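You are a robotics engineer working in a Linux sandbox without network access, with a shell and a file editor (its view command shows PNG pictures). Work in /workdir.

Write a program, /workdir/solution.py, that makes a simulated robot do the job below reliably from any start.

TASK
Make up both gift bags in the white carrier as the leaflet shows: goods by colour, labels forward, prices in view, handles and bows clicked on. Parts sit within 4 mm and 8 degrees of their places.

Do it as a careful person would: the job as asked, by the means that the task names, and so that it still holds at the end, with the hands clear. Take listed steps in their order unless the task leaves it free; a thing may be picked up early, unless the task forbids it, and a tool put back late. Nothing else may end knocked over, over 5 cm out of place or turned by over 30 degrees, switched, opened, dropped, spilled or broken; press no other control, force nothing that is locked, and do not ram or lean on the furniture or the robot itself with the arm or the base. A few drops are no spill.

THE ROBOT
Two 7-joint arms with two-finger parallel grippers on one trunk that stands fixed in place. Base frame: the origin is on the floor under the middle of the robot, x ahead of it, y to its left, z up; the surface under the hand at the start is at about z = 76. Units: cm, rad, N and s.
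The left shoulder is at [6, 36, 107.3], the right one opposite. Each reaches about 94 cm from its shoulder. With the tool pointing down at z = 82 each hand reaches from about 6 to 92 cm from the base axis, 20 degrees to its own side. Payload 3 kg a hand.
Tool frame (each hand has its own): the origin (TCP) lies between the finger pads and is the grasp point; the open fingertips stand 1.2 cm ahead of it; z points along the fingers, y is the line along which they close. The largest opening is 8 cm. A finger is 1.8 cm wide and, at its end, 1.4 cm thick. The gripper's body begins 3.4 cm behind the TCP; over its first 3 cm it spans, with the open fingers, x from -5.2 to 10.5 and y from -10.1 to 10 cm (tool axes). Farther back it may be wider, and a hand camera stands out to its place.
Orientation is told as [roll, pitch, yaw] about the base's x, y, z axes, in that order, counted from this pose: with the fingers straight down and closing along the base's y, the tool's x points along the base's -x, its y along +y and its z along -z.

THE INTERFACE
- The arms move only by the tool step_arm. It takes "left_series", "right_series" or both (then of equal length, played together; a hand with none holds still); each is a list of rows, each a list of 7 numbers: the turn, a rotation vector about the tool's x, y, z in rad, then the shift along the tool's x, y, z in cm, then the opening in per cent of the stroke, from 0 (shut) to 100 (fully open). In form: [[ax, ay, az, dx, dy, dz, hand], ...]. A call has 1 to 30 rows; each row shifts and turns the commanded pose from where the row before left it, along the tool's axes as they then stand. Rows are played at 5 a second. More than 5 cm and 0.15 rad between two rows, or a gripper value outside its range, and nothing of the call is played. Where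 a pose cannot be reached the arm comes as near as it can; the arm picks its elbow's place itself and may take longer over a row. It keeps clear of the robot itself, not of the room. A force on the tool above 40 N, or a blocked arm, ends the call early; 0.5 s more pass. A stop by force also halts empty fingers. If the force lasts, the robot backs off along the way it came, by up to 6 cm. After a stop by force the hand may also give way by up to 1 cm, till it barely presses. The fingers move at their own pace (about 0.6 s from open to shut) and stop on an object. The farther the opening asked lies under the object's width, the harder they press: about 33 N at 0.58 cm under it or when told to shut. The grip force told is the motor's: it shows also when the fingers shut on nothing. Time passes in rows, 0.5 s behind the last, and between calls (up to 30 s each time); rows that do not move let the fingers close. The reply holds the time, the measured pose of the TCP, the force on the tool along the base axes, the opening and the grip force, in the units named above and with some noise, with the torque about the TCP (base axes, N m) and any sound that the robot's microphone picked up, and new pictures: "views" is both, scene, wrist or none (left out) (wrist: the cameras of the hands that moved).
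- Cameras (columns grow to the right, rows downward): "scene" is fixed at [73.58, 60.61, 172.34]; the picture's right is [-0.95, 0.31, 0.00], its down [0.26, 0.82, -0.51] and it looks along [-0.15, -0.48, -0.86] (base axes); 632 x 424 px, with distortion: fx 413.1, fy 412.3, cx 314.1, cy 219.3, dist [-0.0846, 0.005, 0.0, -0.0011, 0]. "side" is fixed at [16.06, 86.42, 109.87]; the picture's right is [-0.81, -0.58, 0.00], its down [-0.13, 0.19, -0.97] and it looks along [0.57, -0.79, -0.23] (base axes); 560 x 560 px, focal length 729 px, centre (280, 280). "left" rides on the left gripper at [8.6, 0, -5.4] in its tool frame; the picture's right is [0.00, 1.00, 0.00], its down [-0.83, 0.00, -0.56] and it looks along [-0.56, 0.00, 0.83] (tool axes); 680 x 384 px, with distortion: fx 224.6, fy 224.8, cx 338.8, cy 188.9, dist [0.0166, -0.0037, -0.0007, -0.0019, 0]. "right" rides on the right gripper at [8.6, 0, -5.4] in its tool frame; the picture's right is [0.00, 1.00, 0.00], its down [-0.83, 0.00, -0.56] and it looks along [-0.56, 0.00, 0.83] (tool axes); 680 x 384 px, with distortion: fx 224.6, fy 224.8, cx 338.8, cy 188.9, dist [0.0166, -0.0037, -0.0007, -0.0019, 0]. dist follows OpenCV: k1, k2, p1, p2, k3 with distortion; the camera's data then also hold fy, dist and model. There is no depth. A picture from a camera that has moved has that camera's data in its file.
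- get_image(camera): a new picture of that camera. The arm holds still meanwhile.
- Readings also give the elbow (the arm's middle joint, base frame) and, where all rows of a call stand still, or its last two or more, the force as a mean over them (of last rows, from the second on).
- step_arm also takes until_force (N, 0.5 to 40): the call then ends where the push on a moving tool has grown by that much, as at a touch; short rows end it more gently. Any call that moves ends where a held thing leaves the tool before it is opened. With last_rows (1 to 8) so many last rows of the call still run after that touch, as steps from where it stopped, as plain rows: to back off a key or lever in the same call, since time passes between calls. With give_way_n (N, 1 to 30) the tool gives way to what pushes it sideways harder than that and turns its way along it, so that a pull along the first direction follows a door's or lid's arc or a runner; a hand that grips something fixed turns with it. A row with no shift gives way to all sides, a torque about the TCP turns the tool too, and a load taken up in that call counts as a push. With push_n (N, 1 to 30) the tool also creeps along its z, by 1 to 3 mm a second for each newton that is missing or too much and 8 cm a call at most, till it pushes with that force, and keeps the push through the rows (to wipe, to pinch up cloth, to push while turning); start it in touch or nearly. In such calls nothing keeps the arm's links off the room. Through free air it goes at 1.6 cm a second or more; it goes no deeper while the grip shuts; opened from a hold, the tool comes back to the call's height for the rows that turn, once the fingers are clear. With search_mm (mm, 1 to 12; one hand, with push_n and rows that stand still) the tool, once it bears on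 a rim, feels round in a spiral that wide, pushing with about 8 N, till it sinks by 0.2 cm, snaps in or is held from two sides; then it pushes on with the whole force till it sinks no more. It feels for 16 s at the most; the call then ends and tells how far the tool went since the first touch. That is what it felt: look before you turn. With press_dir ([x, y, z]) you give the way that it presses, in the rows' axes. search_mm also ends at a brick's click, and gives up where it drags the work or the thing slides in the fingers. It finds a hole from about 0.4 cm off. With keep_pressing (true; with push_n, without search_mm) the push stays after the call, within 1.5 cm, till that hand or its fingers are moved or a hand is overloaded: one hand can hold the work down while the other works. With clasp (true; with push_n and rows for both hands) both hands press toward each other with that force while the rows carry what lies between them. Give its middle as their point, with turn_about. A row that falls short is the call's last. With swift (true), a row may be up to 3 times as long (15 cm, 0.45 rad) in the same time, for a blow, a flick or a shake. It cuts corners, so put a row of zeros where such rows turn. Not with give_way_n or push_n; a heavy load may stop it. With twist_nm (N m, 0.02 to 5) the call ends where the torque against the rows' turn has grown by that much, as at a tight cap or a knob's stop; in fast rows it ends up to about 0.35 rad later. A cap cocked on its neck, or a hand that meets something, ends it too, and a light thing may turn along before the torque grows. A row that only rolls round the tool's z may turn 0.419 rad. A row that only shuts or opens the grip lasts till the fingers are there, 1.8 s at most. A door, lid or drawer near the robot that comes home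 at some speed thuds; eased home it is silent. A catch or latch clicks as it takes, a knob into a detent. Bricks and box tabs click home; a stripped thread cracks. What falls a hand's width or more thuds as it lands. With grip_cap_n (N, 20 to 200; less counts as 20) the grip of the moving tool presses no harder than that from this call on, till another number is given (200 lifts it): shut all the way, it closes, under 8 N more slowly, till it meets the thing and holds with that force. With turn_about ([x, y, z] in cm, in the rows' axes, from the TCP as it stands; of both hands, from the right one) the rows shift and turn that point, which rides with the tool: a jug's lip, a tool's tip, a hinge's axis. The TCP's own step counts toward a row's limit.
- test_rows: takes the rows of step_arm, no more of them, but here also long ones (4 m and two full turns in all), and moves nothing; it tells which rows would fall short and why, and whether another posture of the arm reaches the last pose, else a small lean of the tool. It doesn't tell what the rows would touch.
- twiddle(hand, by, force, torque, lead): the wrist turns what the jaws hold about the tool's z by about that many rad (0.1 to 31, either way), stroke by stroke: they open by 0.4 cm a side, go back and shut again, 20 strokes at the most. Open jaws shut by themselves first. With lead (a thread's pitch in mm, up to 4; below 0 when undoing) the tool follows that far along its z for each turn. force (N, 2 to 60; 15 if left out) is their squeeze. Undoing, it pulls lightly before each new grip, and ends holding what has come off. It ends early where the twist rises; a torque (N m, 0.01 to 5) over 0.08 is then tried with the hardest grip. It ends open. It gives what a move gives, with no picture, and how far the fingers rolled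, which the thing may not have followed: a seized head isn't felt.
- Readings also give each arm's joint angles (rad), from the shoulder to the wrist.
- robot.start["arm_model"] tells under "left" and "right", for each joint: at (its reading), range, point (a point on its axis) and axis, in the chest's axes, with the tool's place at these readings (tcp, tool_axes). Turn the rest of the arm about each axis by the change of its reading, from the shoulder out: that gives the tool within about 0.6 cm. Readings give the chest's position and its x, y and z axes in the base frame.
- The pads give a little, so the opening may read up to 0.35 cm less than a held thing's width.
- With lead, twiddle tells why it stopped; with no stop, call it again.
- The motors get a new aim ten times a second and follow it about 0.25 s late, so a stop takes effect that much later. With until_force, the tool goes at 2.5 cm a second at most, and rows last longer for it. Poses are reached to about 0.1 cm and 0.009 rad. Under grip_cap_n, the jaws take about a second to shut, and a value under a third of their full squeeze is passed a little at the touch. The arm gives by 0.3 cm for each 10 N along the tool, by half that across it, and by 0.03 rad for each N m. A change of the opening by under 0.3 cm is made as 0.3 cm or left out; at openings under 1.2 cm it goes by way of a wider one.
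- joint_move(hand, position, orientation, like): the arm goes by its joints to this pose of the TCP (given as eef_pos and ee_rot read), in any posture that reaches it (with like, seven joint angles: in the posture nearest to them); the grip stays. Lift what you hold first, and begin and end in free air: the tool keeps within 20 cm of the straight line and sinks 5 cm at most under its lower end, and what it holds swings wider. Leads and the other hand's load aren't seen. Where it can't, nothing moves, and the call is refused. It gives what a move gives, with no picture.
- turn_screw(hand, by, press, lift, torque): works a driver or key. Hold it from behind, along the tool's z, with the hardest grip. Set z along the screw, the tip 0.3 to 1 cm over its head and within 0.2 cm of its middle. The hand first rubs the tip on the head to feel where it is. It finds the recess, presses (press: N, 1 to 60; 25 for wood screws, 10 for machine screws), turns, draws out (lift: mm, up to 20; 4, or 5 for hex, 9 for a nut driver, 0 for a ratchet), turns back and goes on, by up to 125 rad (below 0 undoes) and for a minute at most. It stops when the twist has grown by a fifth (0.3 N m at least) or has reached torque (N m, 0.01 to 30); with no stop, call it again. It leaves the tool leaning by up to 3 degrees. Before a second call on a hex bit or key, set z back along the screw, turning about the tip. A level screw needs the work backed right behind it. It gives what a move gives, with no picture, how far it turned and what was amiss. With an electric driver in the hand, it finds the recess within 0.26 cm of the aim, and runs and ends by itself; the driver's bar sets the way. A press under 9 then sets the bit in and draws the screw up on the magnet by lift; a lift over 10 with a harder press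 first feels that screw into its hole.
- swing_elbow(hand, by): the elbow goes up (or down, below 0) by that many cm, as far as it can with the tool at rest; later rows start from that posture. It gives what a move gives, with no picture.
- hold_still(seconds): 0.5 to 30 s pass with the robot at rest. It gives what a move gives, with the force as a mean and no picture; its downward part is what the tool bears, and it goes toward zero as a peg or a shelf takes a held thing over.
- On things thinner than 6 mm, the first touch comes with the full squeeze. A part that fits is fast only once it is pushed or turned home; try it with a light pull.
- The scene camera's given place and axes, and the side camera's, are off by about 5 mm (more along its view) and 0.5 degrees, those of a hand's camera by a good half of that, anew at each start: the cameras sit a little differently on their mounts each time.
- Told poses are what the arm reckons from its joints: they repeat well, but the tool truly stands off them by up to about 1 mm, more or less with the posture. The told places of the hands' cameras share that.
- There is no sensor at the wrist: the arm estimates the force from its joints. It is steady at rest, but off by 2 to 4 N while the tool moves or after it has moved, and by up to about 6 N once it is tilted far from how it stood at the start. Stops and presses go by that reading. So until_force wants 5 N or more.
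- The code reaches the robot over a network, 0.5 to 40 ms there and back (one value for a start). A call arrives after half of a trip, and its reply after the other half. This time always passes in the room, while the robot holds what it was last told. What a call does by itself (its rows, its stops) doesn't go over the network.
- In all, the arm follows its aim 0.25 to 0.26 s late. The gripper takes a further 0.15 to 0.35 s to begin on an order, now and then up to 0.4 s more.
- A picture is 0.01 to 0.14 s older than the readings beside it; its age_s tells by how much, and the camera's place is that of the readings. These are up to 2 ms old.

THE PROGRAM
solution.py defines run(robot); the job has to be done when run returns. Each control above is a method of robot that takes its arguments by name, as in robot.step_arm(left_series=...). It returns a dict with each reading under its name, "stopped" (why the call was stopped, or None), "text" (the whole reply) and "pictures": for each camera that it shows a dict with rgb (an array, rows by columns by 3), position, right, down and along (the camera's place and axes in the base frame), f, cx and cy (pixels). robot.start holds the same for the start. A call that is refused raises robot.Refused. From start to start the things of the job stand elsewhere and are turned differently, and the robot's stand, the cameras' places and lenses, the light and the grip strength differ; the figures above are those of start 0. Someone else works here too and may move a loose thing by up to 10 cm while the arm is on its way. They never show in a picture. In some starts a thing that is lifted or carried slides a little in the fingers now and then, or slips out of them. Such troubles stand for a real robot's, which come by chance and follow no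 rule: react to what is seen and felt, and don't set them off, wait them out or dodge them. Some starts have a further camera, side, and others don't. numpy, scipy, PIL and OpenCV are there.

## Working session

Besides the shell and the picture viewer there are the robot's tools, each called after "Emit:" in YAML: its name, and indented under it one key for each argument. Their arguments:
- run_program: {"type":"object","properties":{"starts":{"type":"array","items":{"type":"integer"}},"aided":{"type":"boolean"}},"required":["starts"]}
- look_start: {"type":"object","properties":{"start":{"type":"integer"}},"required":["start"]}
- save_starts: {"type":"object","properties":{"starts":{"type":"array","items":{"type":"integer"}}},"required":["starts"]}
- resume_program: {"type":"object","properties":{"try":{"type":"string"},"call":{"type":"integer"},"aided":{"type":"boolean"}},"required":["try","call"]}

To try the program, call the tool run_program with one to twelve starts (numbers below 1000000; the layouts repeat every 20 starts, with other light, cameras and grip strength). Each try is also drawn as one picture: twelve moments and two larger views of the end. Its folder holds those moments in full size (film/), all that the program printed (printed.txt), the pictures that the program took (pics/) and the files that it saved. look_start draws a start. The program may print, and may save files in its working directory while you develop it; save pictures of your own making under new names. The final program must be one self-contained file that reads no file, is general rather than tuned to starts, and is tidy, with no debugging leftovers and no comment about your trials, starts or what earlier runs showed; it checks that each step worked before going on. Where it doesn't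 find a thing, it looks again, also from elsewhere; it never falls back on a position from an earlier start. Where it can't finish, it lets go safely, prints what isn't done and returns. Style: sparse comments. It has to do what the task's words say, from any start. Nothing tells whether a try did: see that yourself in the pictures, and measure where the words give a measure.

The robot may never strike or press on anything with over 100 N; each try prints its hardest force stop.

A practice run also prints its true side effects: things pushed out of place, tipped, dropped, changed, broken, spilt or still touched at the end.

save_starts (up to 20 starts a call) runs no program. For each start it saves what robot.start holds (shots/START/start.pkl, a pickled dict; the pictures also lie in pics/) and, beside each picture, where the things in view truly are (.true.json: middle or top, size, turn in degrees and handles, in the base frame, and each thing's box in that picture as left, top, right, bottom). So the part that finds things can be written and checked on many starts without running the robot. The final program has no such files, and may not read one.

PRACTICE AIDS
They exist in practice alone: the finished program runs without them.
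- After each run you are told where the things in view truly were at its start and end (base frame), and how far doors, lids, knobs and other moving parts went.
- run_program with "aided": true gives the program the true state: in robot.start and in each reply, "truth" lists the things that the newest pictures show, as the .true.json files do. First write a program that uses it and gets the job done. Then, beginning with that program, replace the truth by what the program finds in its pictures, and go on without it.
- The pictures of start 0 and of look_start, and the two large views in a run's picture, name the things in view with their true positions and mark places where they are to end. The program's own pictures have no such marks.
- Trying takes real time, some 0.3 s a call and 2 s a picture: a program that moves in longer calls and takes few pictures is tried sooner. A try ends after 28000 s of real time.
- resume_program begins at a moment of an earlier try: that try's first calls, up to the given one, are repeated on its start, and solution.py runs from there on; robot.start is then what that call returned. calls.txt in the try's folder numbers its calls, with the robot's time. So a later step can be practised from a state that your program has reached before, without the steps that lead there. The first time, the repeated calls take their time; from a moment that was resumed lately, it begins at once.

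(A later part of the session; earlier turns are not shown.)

Emit:
run_program:
  starts: [245,271,233,234,235,236,237,240,241,242,244,250]

```text
start 245: the program ran to its end; ended at 1379 s after 630 calls; force stops 0; side effects: none; picture: runs/047_start245/film.png
truly, at the start (base frame, cm): white bag carrier middle [69.0, -6.0, 77.2], turned -90.0 degrees; purple gift tote middle [71.3, 36.2, 81.5], turned -89.0 degrees; violet shower gel middle [57.8, -47.6, 85.3], turned -91.0 degrees; violet body mist middle [67.6, -36.7, 86.5], turned 89.0 degrees; purple rose pouf middle [55.3, 20.9, 81.4], turned -89.0 degrees; price flag middle [69.9, 20.5, 81.5], turned -89.0 degrees; orange gift tote middle [57.5, 35.9, 81.5], turned -89.0 degrees; citrus shower gel middle [66.0, -47.7, 85.3], turned -91.0 degrees; citrus body mist middle [55.8, -38.6, 86.5], turned -87.0 degrees; orange rose pouf middle [62.9, 21.1, 81.4], turned -89.0 degrees; price flag middle [75.4, 20.6, 81.5], turned -89.0 degrees; purple tote handle middle [76.0, -38.5, 85.0], turned -91.0 degrees; purple clip bow middle [53.8, -26.5, 78.0], turned -117.0 degrees; orange tote handle middle [81.5, -38.5, 85.0], turned -91.0 degrees; orange clip bow middle [67.5, -24.1, 79.2], turned 173.0 degrees; bag board middle [64.5, 29.9, 77.5], turned -89.0 degrees
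truly, at the end (base frame, cm): white bag carrier middle [69.0, -6.0, 77.2], turned -90.0 degrees; purple gift tote middle [69.0, 2.9, 81.7], turned -90.0 degrees; violet shower gel middle [71.6, 5.5, 85.9], turned -91.0 degrees; violet body mist middle [71.7, -0.7, 87.1], turned -90.0 degrees; purple rose pouf middle [66.5, 4.9, 86.1], turned -89.0 degrees; price flag middle [64.5, -19.0, 86.2], turned -90.0 degrees; orange gift tote middle [69.1, -14.7, 81.7], turned -90.0 degrees; citrus shower gel middle [71.8, -11.9, 85.9], turned -89.0 degrees; citrus body mist middle [71.6, -18.3, 87.1], turned -89.0 degrees; orange rose pouf middle [66.5, -12.8, 86.1], turned -90.0 degrees; price flag middle [64.4, -1.5, 86.2], turned -90.0 degrees; purple tote handle middle [69.0, 2.9, 91.8], turned -90.0 degrees; purple clip bow middle [69.0, 2.9, 102.2], turned -92.0 degrees; orange tote handle middle [69.1, -14.7, 91.8], turned -90.0 degrees; orange clip bow middle [69.1, -14.7, 102.2], turned -92.0 degrees; 25 dollar hang tag middle [53.8, 53.7, 76.0], turned 177.0 degrees
the orange bow could not be taken
Both bags are made up.

start 271: the program ran to its end; ended at 1334 s after 580 calls; force stops 0; side effects: none; picture: runs/047_start271/film.png
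truly, at the start (base frame, cm): white bag carrier middle [71.4, 4.2, 77.2], turned -92.0 degrees; purple gift tote middle [77.4, 42.7, 81.5], turned -90.0 degrees; violet shower gel middle [61.8, -37.9, 85.3], turned -90.0 degrees; violet body mist middle [90.4, -3.5, 78.3], turned 178.0 degrees; purple rose pouf middle [61.1, 27.7, 81.4], turned -90.0 degrees; price flag middle [75.7, 27.0, 81.5], turned -90.0 degrees; orange gift tote middle [63.6, 42.7, 81.5], turned -90.0 degrees; citrus shower gel middle [70.0, -37.9, 85.3], turned -90.0 degrees; citrus body mist middle [61.8, -29.4, 86.5], turned -90.0 degrees; orange rose pouf middle [68.7, 27.7, 81.4], turned -90.0 degrees; price flag middle [81.2, 27.0, 81.5], turned -90.0 degrees; purple tote handle middle [79.8, -28.5, 85.0], turned -90.0 degrees; purple clip bow middle [56.9, -12.2, 77.5], turned 99.0 degrees; orange tote handle middle [85.3, -28.5, 85.0], turned -90.0 degrees; orange clip bow middle [59.2, -21.7, 78.7], turned -80.0 degrees; bag board middle [70.5, 36.5, 77.5], turned -90.0 degrees
truly, at the end (base frame, cm): white bag carrier middle [71.4, 4.2, 77.2], turned -92.0 degrees; purple gift tote middle [71.7, 13.0, 81.7], turned -92.0 degrees; violet shower gel middle [74.4, 15.6, 85.9], turned -91.0 degrees; violet body mist middle [74.2, 9.1, 87.1], turned -96.0 degrees; purple rose pouf middle [69.2, 14.9, 86.1], turned -93.0 degrees; price flag middle [66.7, -8.8, 86.2], turned -92.0 degrees; orange gift tote middle [71.1, -4.6, 81.7], turned -92.0 degrees; citrus shower gel middle [73.9, -2.2, 85.9], turned -96.0 degrees; citrus body mist middle [73.5, -8.5, 87.1], turned -96.0 degrees; orange rose pouf middle [68.6, -2.5, 86.1], turned -94.0 degrees; price flag middle [67.3, 8.6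, 86.2], turned -92.0 degrees; purple tote handle middle [71.7, 13.0, 91.8], turned -91.0 degrees; purple clip bow middle [71.7, 13.0, 102.2], turned -93.0 degrees; orange tote handle middle [71.1, -4.6, 91.8], turned -92.0 degrees; orange clip bow middle [71.1, -4.6, 102.2], turned -94.0 degrees; empty gift bag back handle middle [71.5, -64.8, 100.7], turned -88.0 degrees
the purple mist is not where it was
Both bags are made up.

start 233: the program ran to its end; ended at 1476 s after 631 calls; force stops 0; side effects: none; picture: runs/047_start233/film.png
truly, at the start (base frame, cm): white bag carrier middle [72.6, 4.4, 77.2], turned -89.0 degrees; purple gift tote middle [76.2, 45.8, 81.5], turned 89.0 degrees; violet shower gel middle [61.3, -31.5, 85.3], turned -7.0 degrees; violet body mist middle [77.4, -24.6, 86.5], turned 171.0 degrees; purple rose pouf middle [61.1, 27.7, 81.4], turned -90.0 degrees; price flag middle [75.7, 27.0, 81.5], turned -90.0 degrees; orange gift tote middle [63.6, 42.7, 81.5], turned -90.0 degrees; citrus shower gel middle [73.3, -32.0, 85.3], turned 19.0 degrees; citrus body mist middle [60.8, -12.2, 85.7], turned -81.0 degrees; orange rose pouf middle [68.7, 27.7, 81.4], turned -90.0 degrees; price flag middle [81.2, 27.0, 81.5], turned -90.0 degrees; purple tote handle middle [81.5, -29.8, 85.0], turned -91.0 degrees; purple clip bow middle [59.2, -22.2, 77.9], turned 63.0 degrees; orange tote handle middle [87.0, -29.9, 85.0], turned -91.0 degrees; orange clip bow middle [71.9, -21.3, 80.9], turned -91.0 degrees; bottle board middle [74.5, -29.6, 78.4], turned -91.0 degrees
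truly, at the end (base frame, cm): white bag carrier middle [72.6, 4.4, 77.2], turned -89.0 degrees; purple gift tote middle [72.4, 13.3, 81.7], turned -89.0 degrees; violet shower gel middle [74.9, 16.0, 85.9], turned -88.0 degrees; violet body mist middle [75.0, 9.7, 87.1], turned -88.0 degrees; purple rose pouf middle [69.7, 15.0, 86.1], turned -88.0 degrees; price flag middle [67.9, 8.8, 86.2], turned -89.0 degrees; orange gift tote middle [72.7, -4.4, 81.7], turned -90.0 degrees; citrus shower gel middle [75.4, -1.8, 85.9], turned -93.0 degrees; citrus body mist middle [75.2, -8.0, 87.1], turned -88.0 degrees; orange rose pouf middle [70.2, -2.4, 86.1], turned -90.0 degrees; price flag middle [68.5, -8.8, 86.2], turned -90.0 degrees; purple tote handle middle [72.4, 13.3, 91.8], turned -89.0 degrees; purple clip bow middle [72.3, 13.3, 102.2], turned -87.0 degrees; orange tote handle middle [72.7, -4.4, 91.8], turned -90.0 degrees; orange clip bow middle [72.7, -4.4, 102.2], turned -91.0 degrees; empty gift bag back handle middle [71.5, -64.8, 100.7], turned -88.0 degrees
stopped in row 6 (left hand): the held thing left the tool; the commanded pose is now the measured one
the purple bow slipped out of the hand
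Both bags are made up.

start 234: the program ran to its end; ended at 1251 s after 600 calls; force stops 0; side effects: none; picture: runs/047_start234/film.png
truly, at the start (base frame, cm): white bag carrier middle [79.6, -10.2, 77.2], turned -92.0 degrees; purple gift tote middle [82.4, 27.7, 81.5], turned -90.0 degrees; violet shower gel middle [66.8, -52.9, 85.3], turned -90.0 degrees; violet body mist middle [76.9, -45.8, 86.5], turned 8.0 degrees; purple rose pouf middle [66.1, 12.7, 81.4], turned -90.0 degrees; price flag middle [80.7, 12.0, 81.5], turned -90.0 degrees; orange gift tote middle [68.6, 27.7, 81.5], turned -90.0 degrees; citrus shower gel middle [75.0, -52.9, 85.3], turned -90.0 degrees; citrus body mist middle [66.8, -44.4, 86.5], turned -90.0 degrees; orange rose pouf middle [73.7, 12.7, 81.4], turned -90.0 degrees; price flag middle [86.2, 12.0, 81.5], turned -90.0 degrees; purple tote handle middle [84.8, -43.5, 85.0], turned -90.0 degrees; purple clip bow middle [61.5, -34.0, 77.8], turned -114.0 degrees; orange tote handle middle [90.3, -43.5, 85.0], turned -90.0 degrees; orange clip bow middle [75.0, -35.3, 80.9], turned -90.0 degrees; bag board middle [75.5, 21.5, 77.5], turned -90.0 degrees
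truly, at the end (base frame, cm): white bag carrier middle [79.6, -10.2, 77.2], turned -92.0 degrees; purple gift tote middle [79.9, -1.4, 81.7], turned -92.0 degrees; violet shower gel middle [82.5, 1.0, 85.9], turned -95.0 degrees; violet body mist middle [82.3, -5.2, 87.1], turned -93.0 degrees; purple rose pouf middle [77.4, 0.5, 86.1], turned -94.0 degrees; price flag middle [74.7, -23.3, 86.2], turned -92.0 degrees; orange gift tote middle [79.1, -19.0, 81.7], turned -92.0 degrees; citrus shower gel middle [81.7, -16.3, 85.9], turned -94.0 degrees; citrus body mist middle [81.4, -22.7, 87.1], turned -92.0 degrees; orange rose pouf middle [76.6, -17.0, 86.1], turned -92.0 degrees; price flag middle [75.1, -5.7, 86.2], turned -92.0 degrees; purple tote handle middle [79.9, -1.4, 91.8], turned -93.0 degrees; purple clip bow middle [79.9, -1.4, 102.2], turned -92.0 degrees; orange tote handle middle [79.1, -19.0, 91.8], turned -92.0 degrees; orange clip bow middle [79.1, -19.0, 102.2], turned -93.0 degrees; 25 dollar hang tag middle [63.8, 48.7, 76.0], turned 177.0 degrees
Both bags are made up.

start 235: the program ran to its end; ended at 1190 s after 527 calls; force stops 0; side effects: none; picture: runs/047_start235/film.png
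truly, at the start (base frame, cm): white bag carrier middle [66.4, 5.7, 77.2], turned -83.0 degrees; purple gift tote middle [71.1, 45.1, 81.5], turned -89.0 degrees; violet shower gel middle [57.7, -36.6, 85.3], turned -92.0 degrees; violet body mist middle [66.2, -28.3, 86.5], turned -92.0 degrees; purple rose pouf middle [55.1, 29.7, 81.4], turned -89.0 degrees; price flag middle [69.8, 29.3, 81.5], turned -89.0 degrees; orange gift tote middle [57.3, 44.8, 81.5], turned -89.0 degrees; citrus shower gel middle [65.9, -36.8, 85.3], turned -92.0 degrees; citrus body mist middle [59.2, -29.4, 86.5], turned -87.0 degrees; orange rose pouf middle [62.7, 29.9, 81.4], turned -89.0 degrees; price flag middle [75.3, 29.5, 81.5], turned -89.0 degrees; purple tote handle middle [76.0, -27.7, 85.0], turned -92.0 degrees; purple clip bow middle [54.6, -18.9, 78.1], turned 77.0 degrees; orange tote handle middle [81.5, -27.9, 85.0], turned -92.0 degrees; orange clip bow middle [68.7, -22.9, 78.2], turned -163.0 degrees; bag board middle [64.3, 38.7, 77.5], turned -89.0 degrees
truly, at the end (base frame, cm): white bag carrier middle [66.4, 5.7, 77.2], turned -83.0 degrees; purple gift tote middle [65.4, 14.6, 81.7], turned -83.0 degrees; violet shower gel middle [67.7, 17.6, 85.9], turned -81.0 degrees; violet body mist middle [68.6, 11.2, 87.1], turned -84.0 degrees; purple rose pouf middle [62.7, 16.2, 86.1], turned -83.0 degrees; price flag middle [63.5, -7.8, 86.2], turned -83.0 degrees; orange gift tote middle [67.6, -2.9, 81.7], turned -83.0 degrees; citrus shower gel middle [70.0, 0.1, 85.9], turned -81.0 degrees; citrus body mist middle [70.5, -6.2, 87.1], turned -83.0 degrees; orange rose pouf middle [64.8, -1.4, 86.1], turned -82.0 degrees; price flag middle [61.3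, 9.6, 86.2], turned -83.0 degrees; purple tote handle middle [65.4, 14.6, 91.8], turned -82.0 degrees; purple clip bow middle [65.4, 14.6, 102.2], turned -84.0 degrees; orange tote handle middle [67.6, -2.9, 91.8], turned -83.0 degrees; orange clip bow middle [67.6, -2.9, 102.2], turned -83.0 degrees; empty gift bag back handle middle [66.5, -64.8, 100.7], turned -88.0 degrees
Both bags are made up.

start 236: the program ran to its end; ended at 1440 s after 645 calls; force stops 0; side effects: none; picture: runs/047_start236/film.png
truly, at the start (base frame, cm): white bag carrier middle [79.0, -11.0, 77.2], turned -90.0 degrees; purple gift tote middle [82.4, 27.7, 81.5], turned -90.0 degrees; violet shower gel middle [66.8, -52.9, 85.3], turned -90.0 degrees; violet body mist middle [79.9, -44.2, 86.5], turned -137.0 degrees; purple rose pouf middle [64.0, 6.4, 80.6], turned 178.0 degrees; price flag middle [80.7, 12.0, 81.5], turned -90.0 degrees; orange gift tote middle [68.6, 27.7, 81.5], turned -90.0 degrees; citrus shower gel middle [75.0, -52.9, 85.3], turned -90.0 degrees; citrus body mist middle [66.8, -44.4, 86.5], turned -90.0 degrees; orange rose pouf middle [73.7, 12.7, 81.4], turned -90.0 degrees; price flag middle [86.2, 12.0, 81.5], turned -90.0 degrees; purple tote handle middle [84.8, -43.5, 85.0], turned -90.0 degrees; purple clip bow middle [63.3, -34.1, 78.4], turned -129.0 degrees; orange tote handle middle [90.3, -43.5, 85.0], turned -90.0 degrees; orange clip bow middle [76.3, -31.2, 78.5], turned 167.0 degrees; bag board middle [75.5, 21.5, 77.5], turned -90.0 degrees
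truly, at the end (base frame, cm): white bag carrier middle [79.0, -11.0, 77.2], turned -90.0 degrees; purple gift tote middle [79.0, -2.2, 81.7], turned -90.0 degrees; violet shower gel middle [81.7, 0.5, 85.9], turned -87.0 degrees; violet body mist middle [81.6, -6.0, 87.1], turned -90.0 degrees; purple rose pouf middle [76.4, -0.2, 86.1], turned -89.0 degrees; price flag middle [74.4, -24.1, 86.2], turned -90.0 degrees; orange gift tote middle [79.1, -19.7, 81.7], turned -90.0 degrees; citrus shower gel middle [81.6, -17.1, 85.9], turned -92.0 degrees; citrus body mist middle [81.6, -23.3, 87.1], turned -88.0 degrees; orange rose pouf middle [76.4, -17.8, 86.1], turned -89.0 degrees; price flag middle [74.4, -6.6, 86.2], turned -90.0 degrees; purple tote handle middle [79.0, -2.2, 91.8], turned -90.0 degrees; purple clip bow middle [79.0, -2.2, 102.2], turned -91.0 degrees; orange tote handle middle [79.1, -19.7, 91.8], turned -89.0 degrees; orange clip bow middle [79.1, -19.7, 102.2], turned -87.0 degrees; 25 dollar hang tag middle [63.8, 48.7, 76.0], turned 177.0 degrees
no free way for the left hand
Both bags are made up.

start 237: the program ran to its end; ended at 950 s after 456 calls; force stops 0; side effects: none; picture: runs/047_start237/film.png
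truly, at the start (base frame, cm): white bag carrier middle [74.0, -6.0, 77.2], turned -90.0 degrees; purple gift tote middle [77.4, 32.7, 81.5], turned -90.0 degrees; violet shower gel middle [62.1, -47.9, 85.3], turned -88.0 degrees; violet body mist middle [69.9, -39.0, 86.5], turned -88.0 degrees; purple rose pouf middle [61.1, 17.7, 81.4], turned -90.0 degrees; price flag middle [75.7, 17.0, 81.5], turned -90.0 degrees; orange gift tote middle [63.6, 32.7, 81.5], turned -90.0 degrees; citrus shower gel middle [70.3, -47.5, 85.3], turned -88.0 degrees; citrus body mist middle [61.7, -39.4, 86.5], turned -88.0 degrees; orange rose pouf middle [68.7, 17.7, 81.4], turned -90.0 degrees; price flag middle [81.2, 17.0, 81.5], turned -90.0 degrees; purple tote handle middle [79.7, -37.7, 85.0], turned -88.0 degrees; purple clip bow middle [61.3, -25.5, 78.3], turned 175.0 degrees; orange tote handle middle [85.2, -37.5, 85.0], turned -88.0 degrees; orange clip bow middle [69.5, -29.9, 80.9], turned -88.0 degrees; bag board middle [70.5, 26.5, 77.5], turned -90.0 degrees
truly, at the end (base frame, cm): white bag carrier middle [74.0, -6.0, 77.2], turned -90.0 degrees; purple gift tote middle [74.1, 2.8, 81.7], turned -90.0 degrees; violet shower gel middle [76.7, 5.6, 85.9], turned -87.0 degrees; violet body mist middle [76.7, -1.0, 87.1], turned -90.0 degrees; purple rose pouf middle [71.4, 4.8, 86.1], turned -89.0 degrees; price flag middle [69.5, -19.2, 86.2], turned -90.0 degrees; orange gift tote middle [74.1, -14.7, 81.7], turned -90.0 degrees; citrus shower gel middle [76.8, -11.9, 85.9], turned -89.0 degrees; citrus body mist middle [76.5, -18.4, 87.1], turned -90.0 degrees; orange rose pouf middle [71.5, -12.8, 86.1], turned -91.0 degrees; price flag middle [69.8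, -1.6, 86.2], turned -89.0 degrees; purple tote handle middle [74.1, 2.8, 91.8], turned -90.0 degrees; purple clip bow middle [74.1, 2.8, 102.2], turned -89.0 degrees; orange tote handle middle [74.1, -14.7, 91.8], turned -90.0 degrees; orange clip bow middle [74.0, -14.7, 102.2], turned -90.0 degrees; 25 dollar hang tag middle [58.8, 53.7, 76.0], turned 177.0 degrees
Both bags are made up.

start 240: the program ran to its end; ended at 1200 s after 567 calls; force stops 0; side effects: none; picture: runs/047_start240/film.png
truly, at the start (base frame, cm): white bag carrier middle [72.5, -0.7, 77.2], turned -87.0 degrees; purple gift tote middle [77.4, 37.7, 81.5], turned -90.0 degrees; violet shower gel middle [61.8, -42.9, 85.3], turned -90.0 degrees; violet body mist middle [86.1, -17.3, 85.7], turned 94.0 degrees; purple rose pouf middle [61.1, 22.7, 81.4], turned -90.0 degrees; price flag middle [75.7, 22.0, 81.5], turned -90.0 degrees; orange gift tote middle [62.9, 43.7, 81.5], turned -76.0 degrees; citrus shower gel middle [74.1, -43.1, 85.3], turned -137.0 degrees; citrus body mist middle [59.8, -33.9, 86.5], turned -38.0 degrees; orange rose pouf middle [68.7, 22.7, 81.4], turned -90.0 degrees; price flag middle [81.2, 22.0, 81.5], turned -90.0 degrees; purple tote handle middle [79.8, -33.5, 85.0], turned -90.0 degrees; purple clip bow middle [56.9, -16.1, 77.3], turned -105.0 degrees; orange tote handle middle [85.3, -33.5, 85.0], turned -90.0 degrees; orange clip bow middle [70.0, -25.3, 80.9], turned -90.0 degrees; bag board middle [70.5, 31.5, 77.5], turned -90.0 degrees
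truly, at the end (base frame, cm): white bag carrier middle [72.5, -0.7, 77.2], turned -87.0 degrees; purple gift tote middle [72.0, 8.1, 81.7], turned -87.0 degrees; violet shower gel middle [74.5, 11.0, 85.9], turned -85.0 degrees; violet body mist middle [74.7, 4.5, 87.1], turned -91.0 degrees; purple rose pouf middle [69.2, 9.9, 86.1], turned -87.0 degrees; price flag middle [68.6, -14.0, 86.2], turned -87.0 degrees; orange gift tote middle [73.0, -9.4, 81.7], turned -87.0 degrees; citrus shower gel middle [75.4, -6.7, 85.9], turned -90.0 degrees; citrus body mist middle [75.7, -12.9, 87.1], turned -87.0 degrees; orange rose pouf middle [70.3, -7.7, 86.1], turned -88.0 degrees; price flag middle [67.6, 3.5, 86.2], turned -87.0 degrees; purple tote handle middle [72.0, 8.1, 91.8], turned -87.0 degrees; purple clip bow middle [71.9, 8.1, 102.2], turned -89.0 degrees; orange tote handle middle [73.0, -9.4, 91.8], turned -87.0 degrees; orange clip bow middle [73.0, -9.4, 102.2], turned -87.0 degrees; water glass middle [60.0, -63.3, 81.3], turned -90.0 degrees
the purple tote is not where it was
Both bags are made up.

start 241: the program ran to its end; ended at 1173 s after 544 calls; force stops 0; side effects: none; picture: runs/047_start241/film.png
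truly, at the start (base frame, cm): white bag carrier middle [74.0, -1.0, 77.2], turned -90.0 degrees; purple gift tote middle [77.4, 37.7, 81.5], turned -90.0 degrees; violet shower gel middle [61.8, -42.9, 85.3], turned -90.0 degrees; violet body mist middle [83.8, -21.6, 86.5], turned -97.0 degrees; purple rose pouf middle [61.1, 22.7, 81.4], turned -90.0 degrees; price flag middle [75.7, 22.0, 81.5], turned -90.0 degrees; orange gift tote middle [63.6, 37.7, 81.5], turned -90.0 degrees; citrus shower gel middle [70.0, -42.9, 85.3], turned -90.0 degrees; citrus body mist middle [59.3, -33.7, 86.5], turned 50.0 degrees; orange rose pouf middle [68.7, 22.7, 81.4], turned -90.0 degrees; price flag middle [81.2, 22.0, 81.5], turned -90.0 degrees; purple tote handle middle [79.8, -33.5, 85.0], turned -90.0 degrees; purple clip bow middle [57.3, -21.5, 77.9], turned 78.0 degrees; orange tote handle middle [85.3, -33.5, 85.0], turned -90.0 degrees; orange clip bow middle [67.3, -24.2, 78.8], turned -97.0 degrees; bottle board middle [72.8, -33.5, 78.4], turned -90.0 degrees
truly, at the end (base frame, cm): white bag carrier middle [74.0, -1.0, 77.2], turned -90.0 degrees; purple gift tote middle [74.1, 7.8, 81.7], turned -90.0 degrees; violet shower gel middle [76.8, 10.5, 85.9], turned -88.0 degrees; violet body mist middle [76.6, 4.2, 87.1], turned -92.0 degrees; purple rose pouf middle [71.6, 9.8, 86.1], turned -90.0 degrees; price flag middle [69.7, -14.1, 86.2], turned -91.0 degrees; orange gift tote middle [74.0, -9.8, 81.7], turned -91.0 degrees; citrus shower gel middle [76.6, -7.3, 85.9], turned -95.0 degrees; citrus body mist middle [76.4, -13.6, 87.1], turned -93.0 degrees; orange rose pouf middle [71.3, -7.8, 86.1], turned -90.0 degrees; price flag middle [69.4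, 3.4, 86.2], turned -91.0 degrees; purple tote handle middle [74.1, 7.8, 91.8], turned -90.0 degrees; purple clip bow middle [74.1, 7.8, 102.2], turned -91.0 degrees; orange tote handle middle [74.0, -9.8, 91.8], turned -91.0 degrees; orange clip bow middle [74.0, -9.8, 102.2], turned -90.0 degrees; empty gift bag back handle middle [71.5, -69.8, 100.7], turned -88.0 degrees
Both bags are made up.

start 242: the program ran to its end; ended at 1259 s after 624 calls; force stops 0; side effects: none; picture: runs/047_start242/film.png
truly, at the start (base frame, cm): white bag carrier middle [79.0, 4.0, 77.2], turned -90.0 degrees; purple gift tote middle [80.7, 44.6, 81.5], turned -87.0 degrees; violet shower gel middle [68.2, -35.2, 85.3], turned -2.0 degrees; violet body mist middle [75.0, -29.4, 86.5], turned -90.0 degrees; purple rose pouf middle [65.3, 20.6, 80.6], turned -160.0 degrees; price flag middle [79.9, 28.9, 81.5], turned -87.0 degrees; orange gift tote middle [66.9, 43.8, 81.5], turned -87.0 degrees; citrus shower gel middle [75.0, -37.9, 85.3], turned -90.0 degrees; citrus body mist middle [80.5, -22.1, 86.5], turned -8.0 degrees; orange rose pouf middle [72.9, 29.2, 81.4], turned -87.0 degrees; price flag middle [85.4, 29.2, 81.5], turned -87.0 degrees; purple tote handle middle [84.8, -28.5, 85.0], turned -90.0 degrees; purple clip bow middle [63.4, -16.6, 78.1], turned 36.0 degrees; orange tote handle middle [90.3, -28.5, 85.0], turned -90.0 degrees; orange clip bow middle [72.5, -17.7, 78.8], turned -128.0 degrees; water glass middle [65.0, -58.3, 81.3], turned -90.0 degrees
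truly, at the end (base frame, cm): white bag carrier middle [79.0, 4.0, 77.2], turned -90.0 degrees; purple gift tote middle [79.1, 12.7, 81.7], turned -90.0 degrees; violet shower gel middle [81.7, 15.2, 85.9], turned -91.0 degrees; violet body mist middle [81.8, 9.1, 87.1], turned -89.0 degrees; purple rose pouf middle [76.7, 14.6, 86.1], turned -90.0 degrees; price flag middle [74.4, -9.2, 86.2], turned -90.0 degrees; orange gift tote middle [79.0, -4.8, 81.7], turned -90.0 degrees; citrus shower gel middle [81.7, -2.0, 85.9], turned -89.0 degrees; citrus body mist middle [81.6, -8.4, 87.1], turned -91.0 degrees; orange rose pouf middle [76.5, -2.9, 86.1], turned -89.0 degrees; price flag middle [74.9, 8.2, 86.2], turned -90.0 degrees; purple tote handle middle [79.1, 12.7, 91.8], turned -90.0 degrees; purple clip bow middle [79.1, 12.7, 102.2], turned -89.0 degrees; orange tote handle middle [79.0, -4.8, 91.8], turned -89.0 degrees; orange clip bow middle [79.0, -4.8, 102.2], turned -90.0 degrees; water glass middle [65.0, -58.3, 81.3], turned -90.0 degrees
the flag did not go in
Both bags are made up.

start 244: the program ran to its end; ended at 1251 s after 569 calls; force stops 0; side effects: none; picture: runs/047_start244/film.png
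truly, at the start (base frame, cm): white bag carrier middle [71.5, -1.1, 77.2], turned -88.0 degrees; purple gift tote middle [77.4, 37.7, 81.5], turned -90.0 degrees; violet shower gel middle [63.8, -42.2, 85.3], turned -90.0 degrees; violet body mist middle [69.4, -32.6, 86.5], turned -162.0 degrees; purple rose pouf middle [61.1, 22.7, 81.4], turned -90.0 degrees; price flag middle [75.7, 22.0, 81.5], turned -90.0 degrees; orange gift tote middle [63.6, 37.7, 81.5], turned -90.0 degrees; citrus shower gel middle [72.0, -42.2, 85.3], turned -90.0 degrees; citrus body mist middle [60.8, -33.3, 86.5], turned -52.0 degrees; orange rose pouf middle [68.7, 22.7, 81.4], turned -90.0 degrees; price flag middle [81.2, 22.0, 81.5], turned -90.0 degrees; purple tote handle middle [81.7, -32.7, 85.0], turned -90.0 degrees; purple clip bow middle [60.7, -25.4, 78.6], turned -74.0 degrees; orange tote handle middle [87.2, -32.7, 85.0], turned -90.0 degrees; orange clip bow middle [74.4, -24.9, 78.8], turned 99.0 degrees; gift bag leaflet middle [89.2, 20.0, 90.8], turned -90.0 degrees
truly, at the end (base frame, cm): white bag carrier middle [71.5, -1.1, 77.2], turned -88.0 degrees; purple gift tote middle [71.4, 7.7, 81.7], turned -88.0 degrees; violet shower gel middle [73.9, 10.6, 85.9], turned -87.0 degrees; violet body mist middle [74.2, 4.0, 87.1], turned -90.0 degrees; purple rose pouf middle [68.7, 9.4, 86.1], turned -88.0 degrees; price flag middle [67.7, -14.3, 86.2], turned -89.0 degrees; orange gift tote middle [71.8, -9.8, 81.7], turned -89.0 degrees; citrus shower gel middle [74.5, -7.2, 85.9], turned -91.0 degrees; citrus body mist middle [74.4, -13.4, 87.1], turned -88.0 degrees; orange rose pouf middle [69.2, -7.9, 86.1], turned -89.0 degrees; price flag middle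 [66.8, 3.2, 86.2], turned -88.0 degrees; purple tote handle middle [71.4, 7.7, 91.8], turned -88.0 degrees; purple clip bow middle [71.3, 7.7, 102.2], turned -89.0 degrees; orange tote handle middle [71.8, -9.8, 91.8], turned -89.0 degrees; orange clip bow middle [71.8, -9.8, 102.2], turned -90.0 degrees; water glass middle [60.0, -63.3, 81.3], turned -90.0 degrees
Both bags are made up.

start 250: the program ran to its end; ended at 1459 s after 694 calls; force stops 0; side effects: none; picture: runs/047_start250/film.png
truly, at the start (base frame, cm): white bag carrier middle [77.9, -0.5, 77.2], turned -86.0 degrees; purple gift tote middle [80.6, 39.5, 81.5], turned -86.0 degrees; violet shower gel middle [68.2, -42.5, 85.3], turned -88.0 degrees; violet body mist middle [81.3, -25.9, 86.5], turned -96.0 degrees; purple rose pouf middle [65.4, 23.5, 81.4], turned -86.0 degrees; price flag middle [80.0, 23.7, 81.5], turned -86.0 degrees; orange gift tote middle [66.9, 38.6, 81.5], turned -86.0 degrees; citrus shower gel middle [81.0, -41.0, 85.3], turned 8.0 degrees; citrus body mist middle [67.9, -34.0, 86.5], turned -88.0 degrees; orange rose pouf middle [73.0, 24.0, 81.4], turned -86.0 degrees; price flag middle [85.5, 24.1, 81.5], turned -86.0 degrees; purple tote handle middle [85.9, -32.5, 85.0], turned -88.0 degrees; purple clip bow middle [67.5, -24.9, 80.9], turned -88.0 degrees; orange tote handle middle [91.3, -32.3, 85.0], turned -88.0 degrees; orange clip bow middle [72.6, -24.0, 78.8], turned -91.0 degrees; bag board middle [74.2, 32.9, 77.5], turned -86.0 degrees
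truly, at the end (base frame, cm): white bag carrier middle [77.9, -0.4, 77.2], turned -86.0 degrees; purple gift tote middle [77.3, 8.2, 81.7], turned -86.0 degrees; violet shower gel middle [79.8, 11.1, 85.9], turned -85.0 degrees; violet body mist middle [80.2, 4.8, 87.1], turned -86.0 degrees; purple rose pouf middle [74.7, 9.9, 86.1], turned -87.0 degrees; price flag middle [74.2, -13.8, 86.2], turned -86.0 degrees; orange gift tote middle [78.4, -9.1, 81.7], turned -86.0 degrees; citrus shower gel middle [80.9, -6.3, 85.9], turned -87.0 degrees; citrus body mist middle [81.1, -12.6, 87.1], turned -84.0 degrees; orange rose pouf middle [75.7, -7.4, 86.1], turned -86.0 degrees; price flag middle [73.1, 3.6, 86.2], turned -86.0 degrees; purple tote handle middle [77.4, 8.2, 91.8], turned -86.0 degrees; purple clip bow middle [77.3, 8.2, 102.2], turned -86.0 degrees; orange tote handle middle [78.4, -9.1, 91.8], turned -86.0 degrees; orange clip bow middle [78.4, -9.1, 102.2], turned -89.0 degrees; water glass middle [65.0, -63.3, 81.3], turned -90.0 degrees
the orange bow slipped out of the hand
the orange bow could not be taken
Both bags are made up.
```

```bash
cd /workdir && mkdir -p tmp/endtxt && cat > tmp/endtxt/047.txt <<'EOF'
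245 69.0 -6.0 -90 | 69.0 2.9 -90 71.6 5.5 -91 71.7 -0.7 -90 66.5 4.9 -89 64.4 -1.5 -90 69.0 2.9 -90 69.0 2.9 -92 | 69.1 -14.7 -90 71.8 -11.9 -89 71.6 -18.3 -89 66.5 -12.8 -90 64.5 -19.0 -90 69.1 -14.7 -90 69.1 -14.7 -92
271 71.4 4.2 -92 | 71.7 13.0 -92 74.4 15.6 -91 74.2 9.1 -96 69.2 14.9 -93 67.3 8.6 -92 71.7 13.0 -91 71.7 13.0 -93 | 71.1 -4.6 -92 73.9 -2.2 -96 73.5 -8.5 -96 68.6 -2.5 -94 66.7 -8.8 -92 71.1 -4.6 -92 71.1 -4.6 -94
233 72.6 4.4 -89 | 72.4 13.3 -89 74.9 16.0 -88 75.0 9.7 -88 69.7 15.0 -88 67.9 8.8 -89 72.4 13.3 -89 72.3 13.3 -87 | 72.7 -4.4 -90 75.4 -1.8 -93 75.2 -8.0 -88 70.2 -2.4 -90 68.5 -8.8 -90 72.7 -4.4 -90 72.7 -4.4 -91
234 79.6 -10.2 -92 | 79.9 -1.4 -92 82.5 1.0 -95 82.3 -5.2 -93 77.4 0.5 -94 75.1 -5.7 -92 79.9 -1.4 -93 79.9 -1.4 -92 | 79.1 -19.0 -92 81.7 -16.3 -94 81.4 -22.7 -92 76.6 -17.0 -92 74.7 -23.3 -92 79.1 -19.0 -92 79.1 -19.0 -93
235 66.4 5.7 -83 | 65.4 14.6 -83 67.7 17.6 -81 68.6 11.2 -84 62.7 16.2 -83 61.3 9.6 -83 65.4 14.6 -82 65.4 14.6 -84 | 67.6 -2.9 -83 70.0 0.1 -81 70.5 -6.2 -83 64.8 -1.4 -82 63.5 -7.8 -83 67.6 -2.9 -83 67.6 -2.9 -83
236 79.0 -11.0 -90 | 79.0 -2.2 -90 81.7 0.5 -87 81.6 -6.0 -90 76.4 -0.2 -89 74.4 -6.6 -90 79.0 -2.2 -90 79.0 -2.2 -91 | 79.1 -19.7 -90 81.6 -17.1 -92 81.6 -23.3 -88 76.4 -17.8 -89 74.4 -24.1 -90 79.1 -19.7 -89 79.1 -19.7 -87
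237 74.0 -6.0 -90 | 74.1 2.8 -90 76.7 5.6 -87 76.7 -1.0 -90 71.4 4.8 -89 69.8 -1.6 -89 74.1 2.8 -90 74.1 2.8 -89 | 74.1 -14.7 -90 76.8 -11.9 -89 76.5 -18.4 -90 71.5 -12.8 -91 69.5 -19.2 -90 74.1 -14.7 -90 74.0 -14.7 -90
240 72.5 -0.7 -87 | 72.0 8.1 -87 74.5 11.0 -85 74.7 4.5 -91 69.2 9.9 -87 67.6 3.5 -87 72.0 8.1 -87 71.9 8.1 -89 | 73.0 -9.4 -87 75.4 -6.7 -90 75.7 -12.9 -87 70.3 -7.7 -88 68.6 -14.0 -87 73.0 -9.4 -87 73.0 -9.4 -87
241 74.0 -1.0 -90 | 74.1 7.8 -90 76.8 10.5 -88 76.6 4.2 -92 71.6 9.8 -90 69.4 3.4 -91 74.1 7.8 -90 74.1 7.8 -91 | 74.0 -9.8 -91 76.6 -7.3 -95 76.4 -13.6 -93 71.3 -7.8 -90 69.7 -14.1 -91 74.0 -9.8 -91 74.0 -9.8 -90
242 79.0 4.0 -90 | 79.1 12.7 -90 81.7 15.2 -91 81.8 9.1 -89 76.7 14.6 -90 74.9 8.2 -90 79.1 12.7 -90 79.1 12.7 -89 | 79.0 -4.8 -90 81.7 -2.0 -89 81.6 -8.4 -91 76.5 -2.9 -89 74.4 -9.2 -90 79.0 -4.8 -89 79.0 -4.8 -90
244 71.5 -1.1 -88 | 71.4 7.7 -88 73.9 10.6 -87 74.2 4.0 -90 68.7 9.4 -88 66.8 3.2 -88 71.4 7.7 -88 71.3 7.7 -89 | 71.8 -9.8 -89 74.5 -7.2 -91 74.4 -13.4 -88 69.2 -7.9 -89 67.7 -14.3 -89 71.8 -9.8 -89 71.8 -9.8 -90
250 77.9 -0.4 -86 | 77.3 8.2 -86 79.8 11.1 -85 80.2 4.8 -86 74.7 9.9 -87 73.1 3.6 -86 77.4 8.2 -86 77.3 8.2 -86 | 78.4 -9.1 -86 80.9 -6.3 -87 81.1 -12.6 -84 75.7 -7.4 -86 74.2 -13.8 -86 78.4 -9.1 -86 78.4 -9.1 -89
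EOF
cat tmp/ends2.py; python tmp/ends2.py tmp/endtxt/047.txt; ls -d runs/047*; ls runs/047_start245 runs/047_start245/film; cat tmp/mont.py
```

```text
import sys,numpy as np
W=dict(gel=(2.6,2.62),mist=(2.6,-3.66),pouf=(-2.6,1.9),flag=(-4.4,-4.42),handle=(0,0),bow=(0,0))
def rel(a,b):
    t=np.radians(a[2]+90); R=np.array([[np.cos(t),np.sin(t)],[-np.sin(t),np.cos(t)]]); return R@(b[:2]-a[:2]),(b[2]-a[2]+90)%180-90
for line in open(sys.argv[1]):
    h,p,o=line.split('|'); s,*c=h.split(); c=np.array(c,float); out=[]
    for n,g,y in(('p',p,8.8),('o',o,-8.8)):
        A=np.array(g.split(),float).reshape(-1,3); e,a=rel(c,A[0]); out.append((np.linalg.norm(e-(0,y)),abs(a),n+' tote'))
        for (k,w),b in zip(W.items(),A[1:]):
            e,a=rel(A[0],b); out.append((np.linalg.norm(e-w),abs(a),n+' '+k))
    out.sort(reverse=True); print(s,' '.join('%s %.2f'%(x[2],x[0]) for x in out[:3]),'| max yaw',max(x[1] for x in out))
245 o flag 0.23 o gel 0.21 p flag 0.20 | max yaw 2.0
271 p flag 0.20 o gel 0.17 o mist 0.17 | max yaw 4.0
233 o flag 0.20 p flag 0.18 p pouf 0.17 | max yaw 3.0
234 p flag 0.25 o gel 0.19 o tote 0.19 | max yaw 3.0
235 p flag 0.28 o flag 0.27 p mist 0.19 | max yaw 2.0
236 o flag 0.30 p flag 0.20 o tote 0.14 | max yaw 3.0
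237 o flag 0.22 o gel 0.21 o mist 0.20 | max yaw 3.0
240 p flag 0.24 o flag 0.24 p gel 0.15 | max yaw 4.0
241 p flag 0.30 o flag 0.18 o mist 0.17 | max yaw 4.0
242 p flag 0.22 o gel 0.21 o flag 0.20 | max yaw 1.0
244 p flag 0.36 o flag 0.22 p tote 0.21 | max yaw 2.0
250 p tote 0.18 p flag 0.17 o mist 0.15 | max yaw 3.0
runs/047_start233
runs/047_start234
runs/047_start235
runs/047_start236
runs/047_start237
runs/047_start240
runs/047_start241
runs/047_start242
runs/047_start244
runs/047_start245
runs/047_start250
runs/047_start271
runs/047_start245:
calls.txt
film
film.png
pics
printed.txt
solution.py

runs/047_start245/film:
00_0s.png
01_40s.png
02_112s.png
03_169s.png
04_244s.png
05_339s.png
06_421s.png
07_583s.png
08_812s.png
09_1008s.png
10_1187s.png
11_1379s.png
import cv2,sys,numpy as np,glob
def mont(files,out,cols=2,scale=1.0,rot=False,crop=None):
    ims=[cv2.imread(f) if isinstance(f,str) else f for f in files]
    if crop: ims=[i[crop[1]:crop[3],crop[0]:crop[2]] for i in ims]
    if rot: ims=[cv2.rotate(i,cv2.ROTATE_180) for i in ims]
    ims=[cv2.resize(i,None,fx=scale,fy=scale,interpolation=cv2.INTER_CUBIC) for i in ims]
    h=max(i.shape[0] for i in ims); w=max(i.shape[1] for i in ims)
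    rows=-(-len(ims)//cols); M=np.zeros((rows*h,cols*w,3),np.uint8)
    for k,i in enumerate(ims): M[k//cols*h:k//cols*h+i.shape[0],k%cols*w:k%cols*w+i.shape[1]]=i
    cv2.imwrite(out,M)
```

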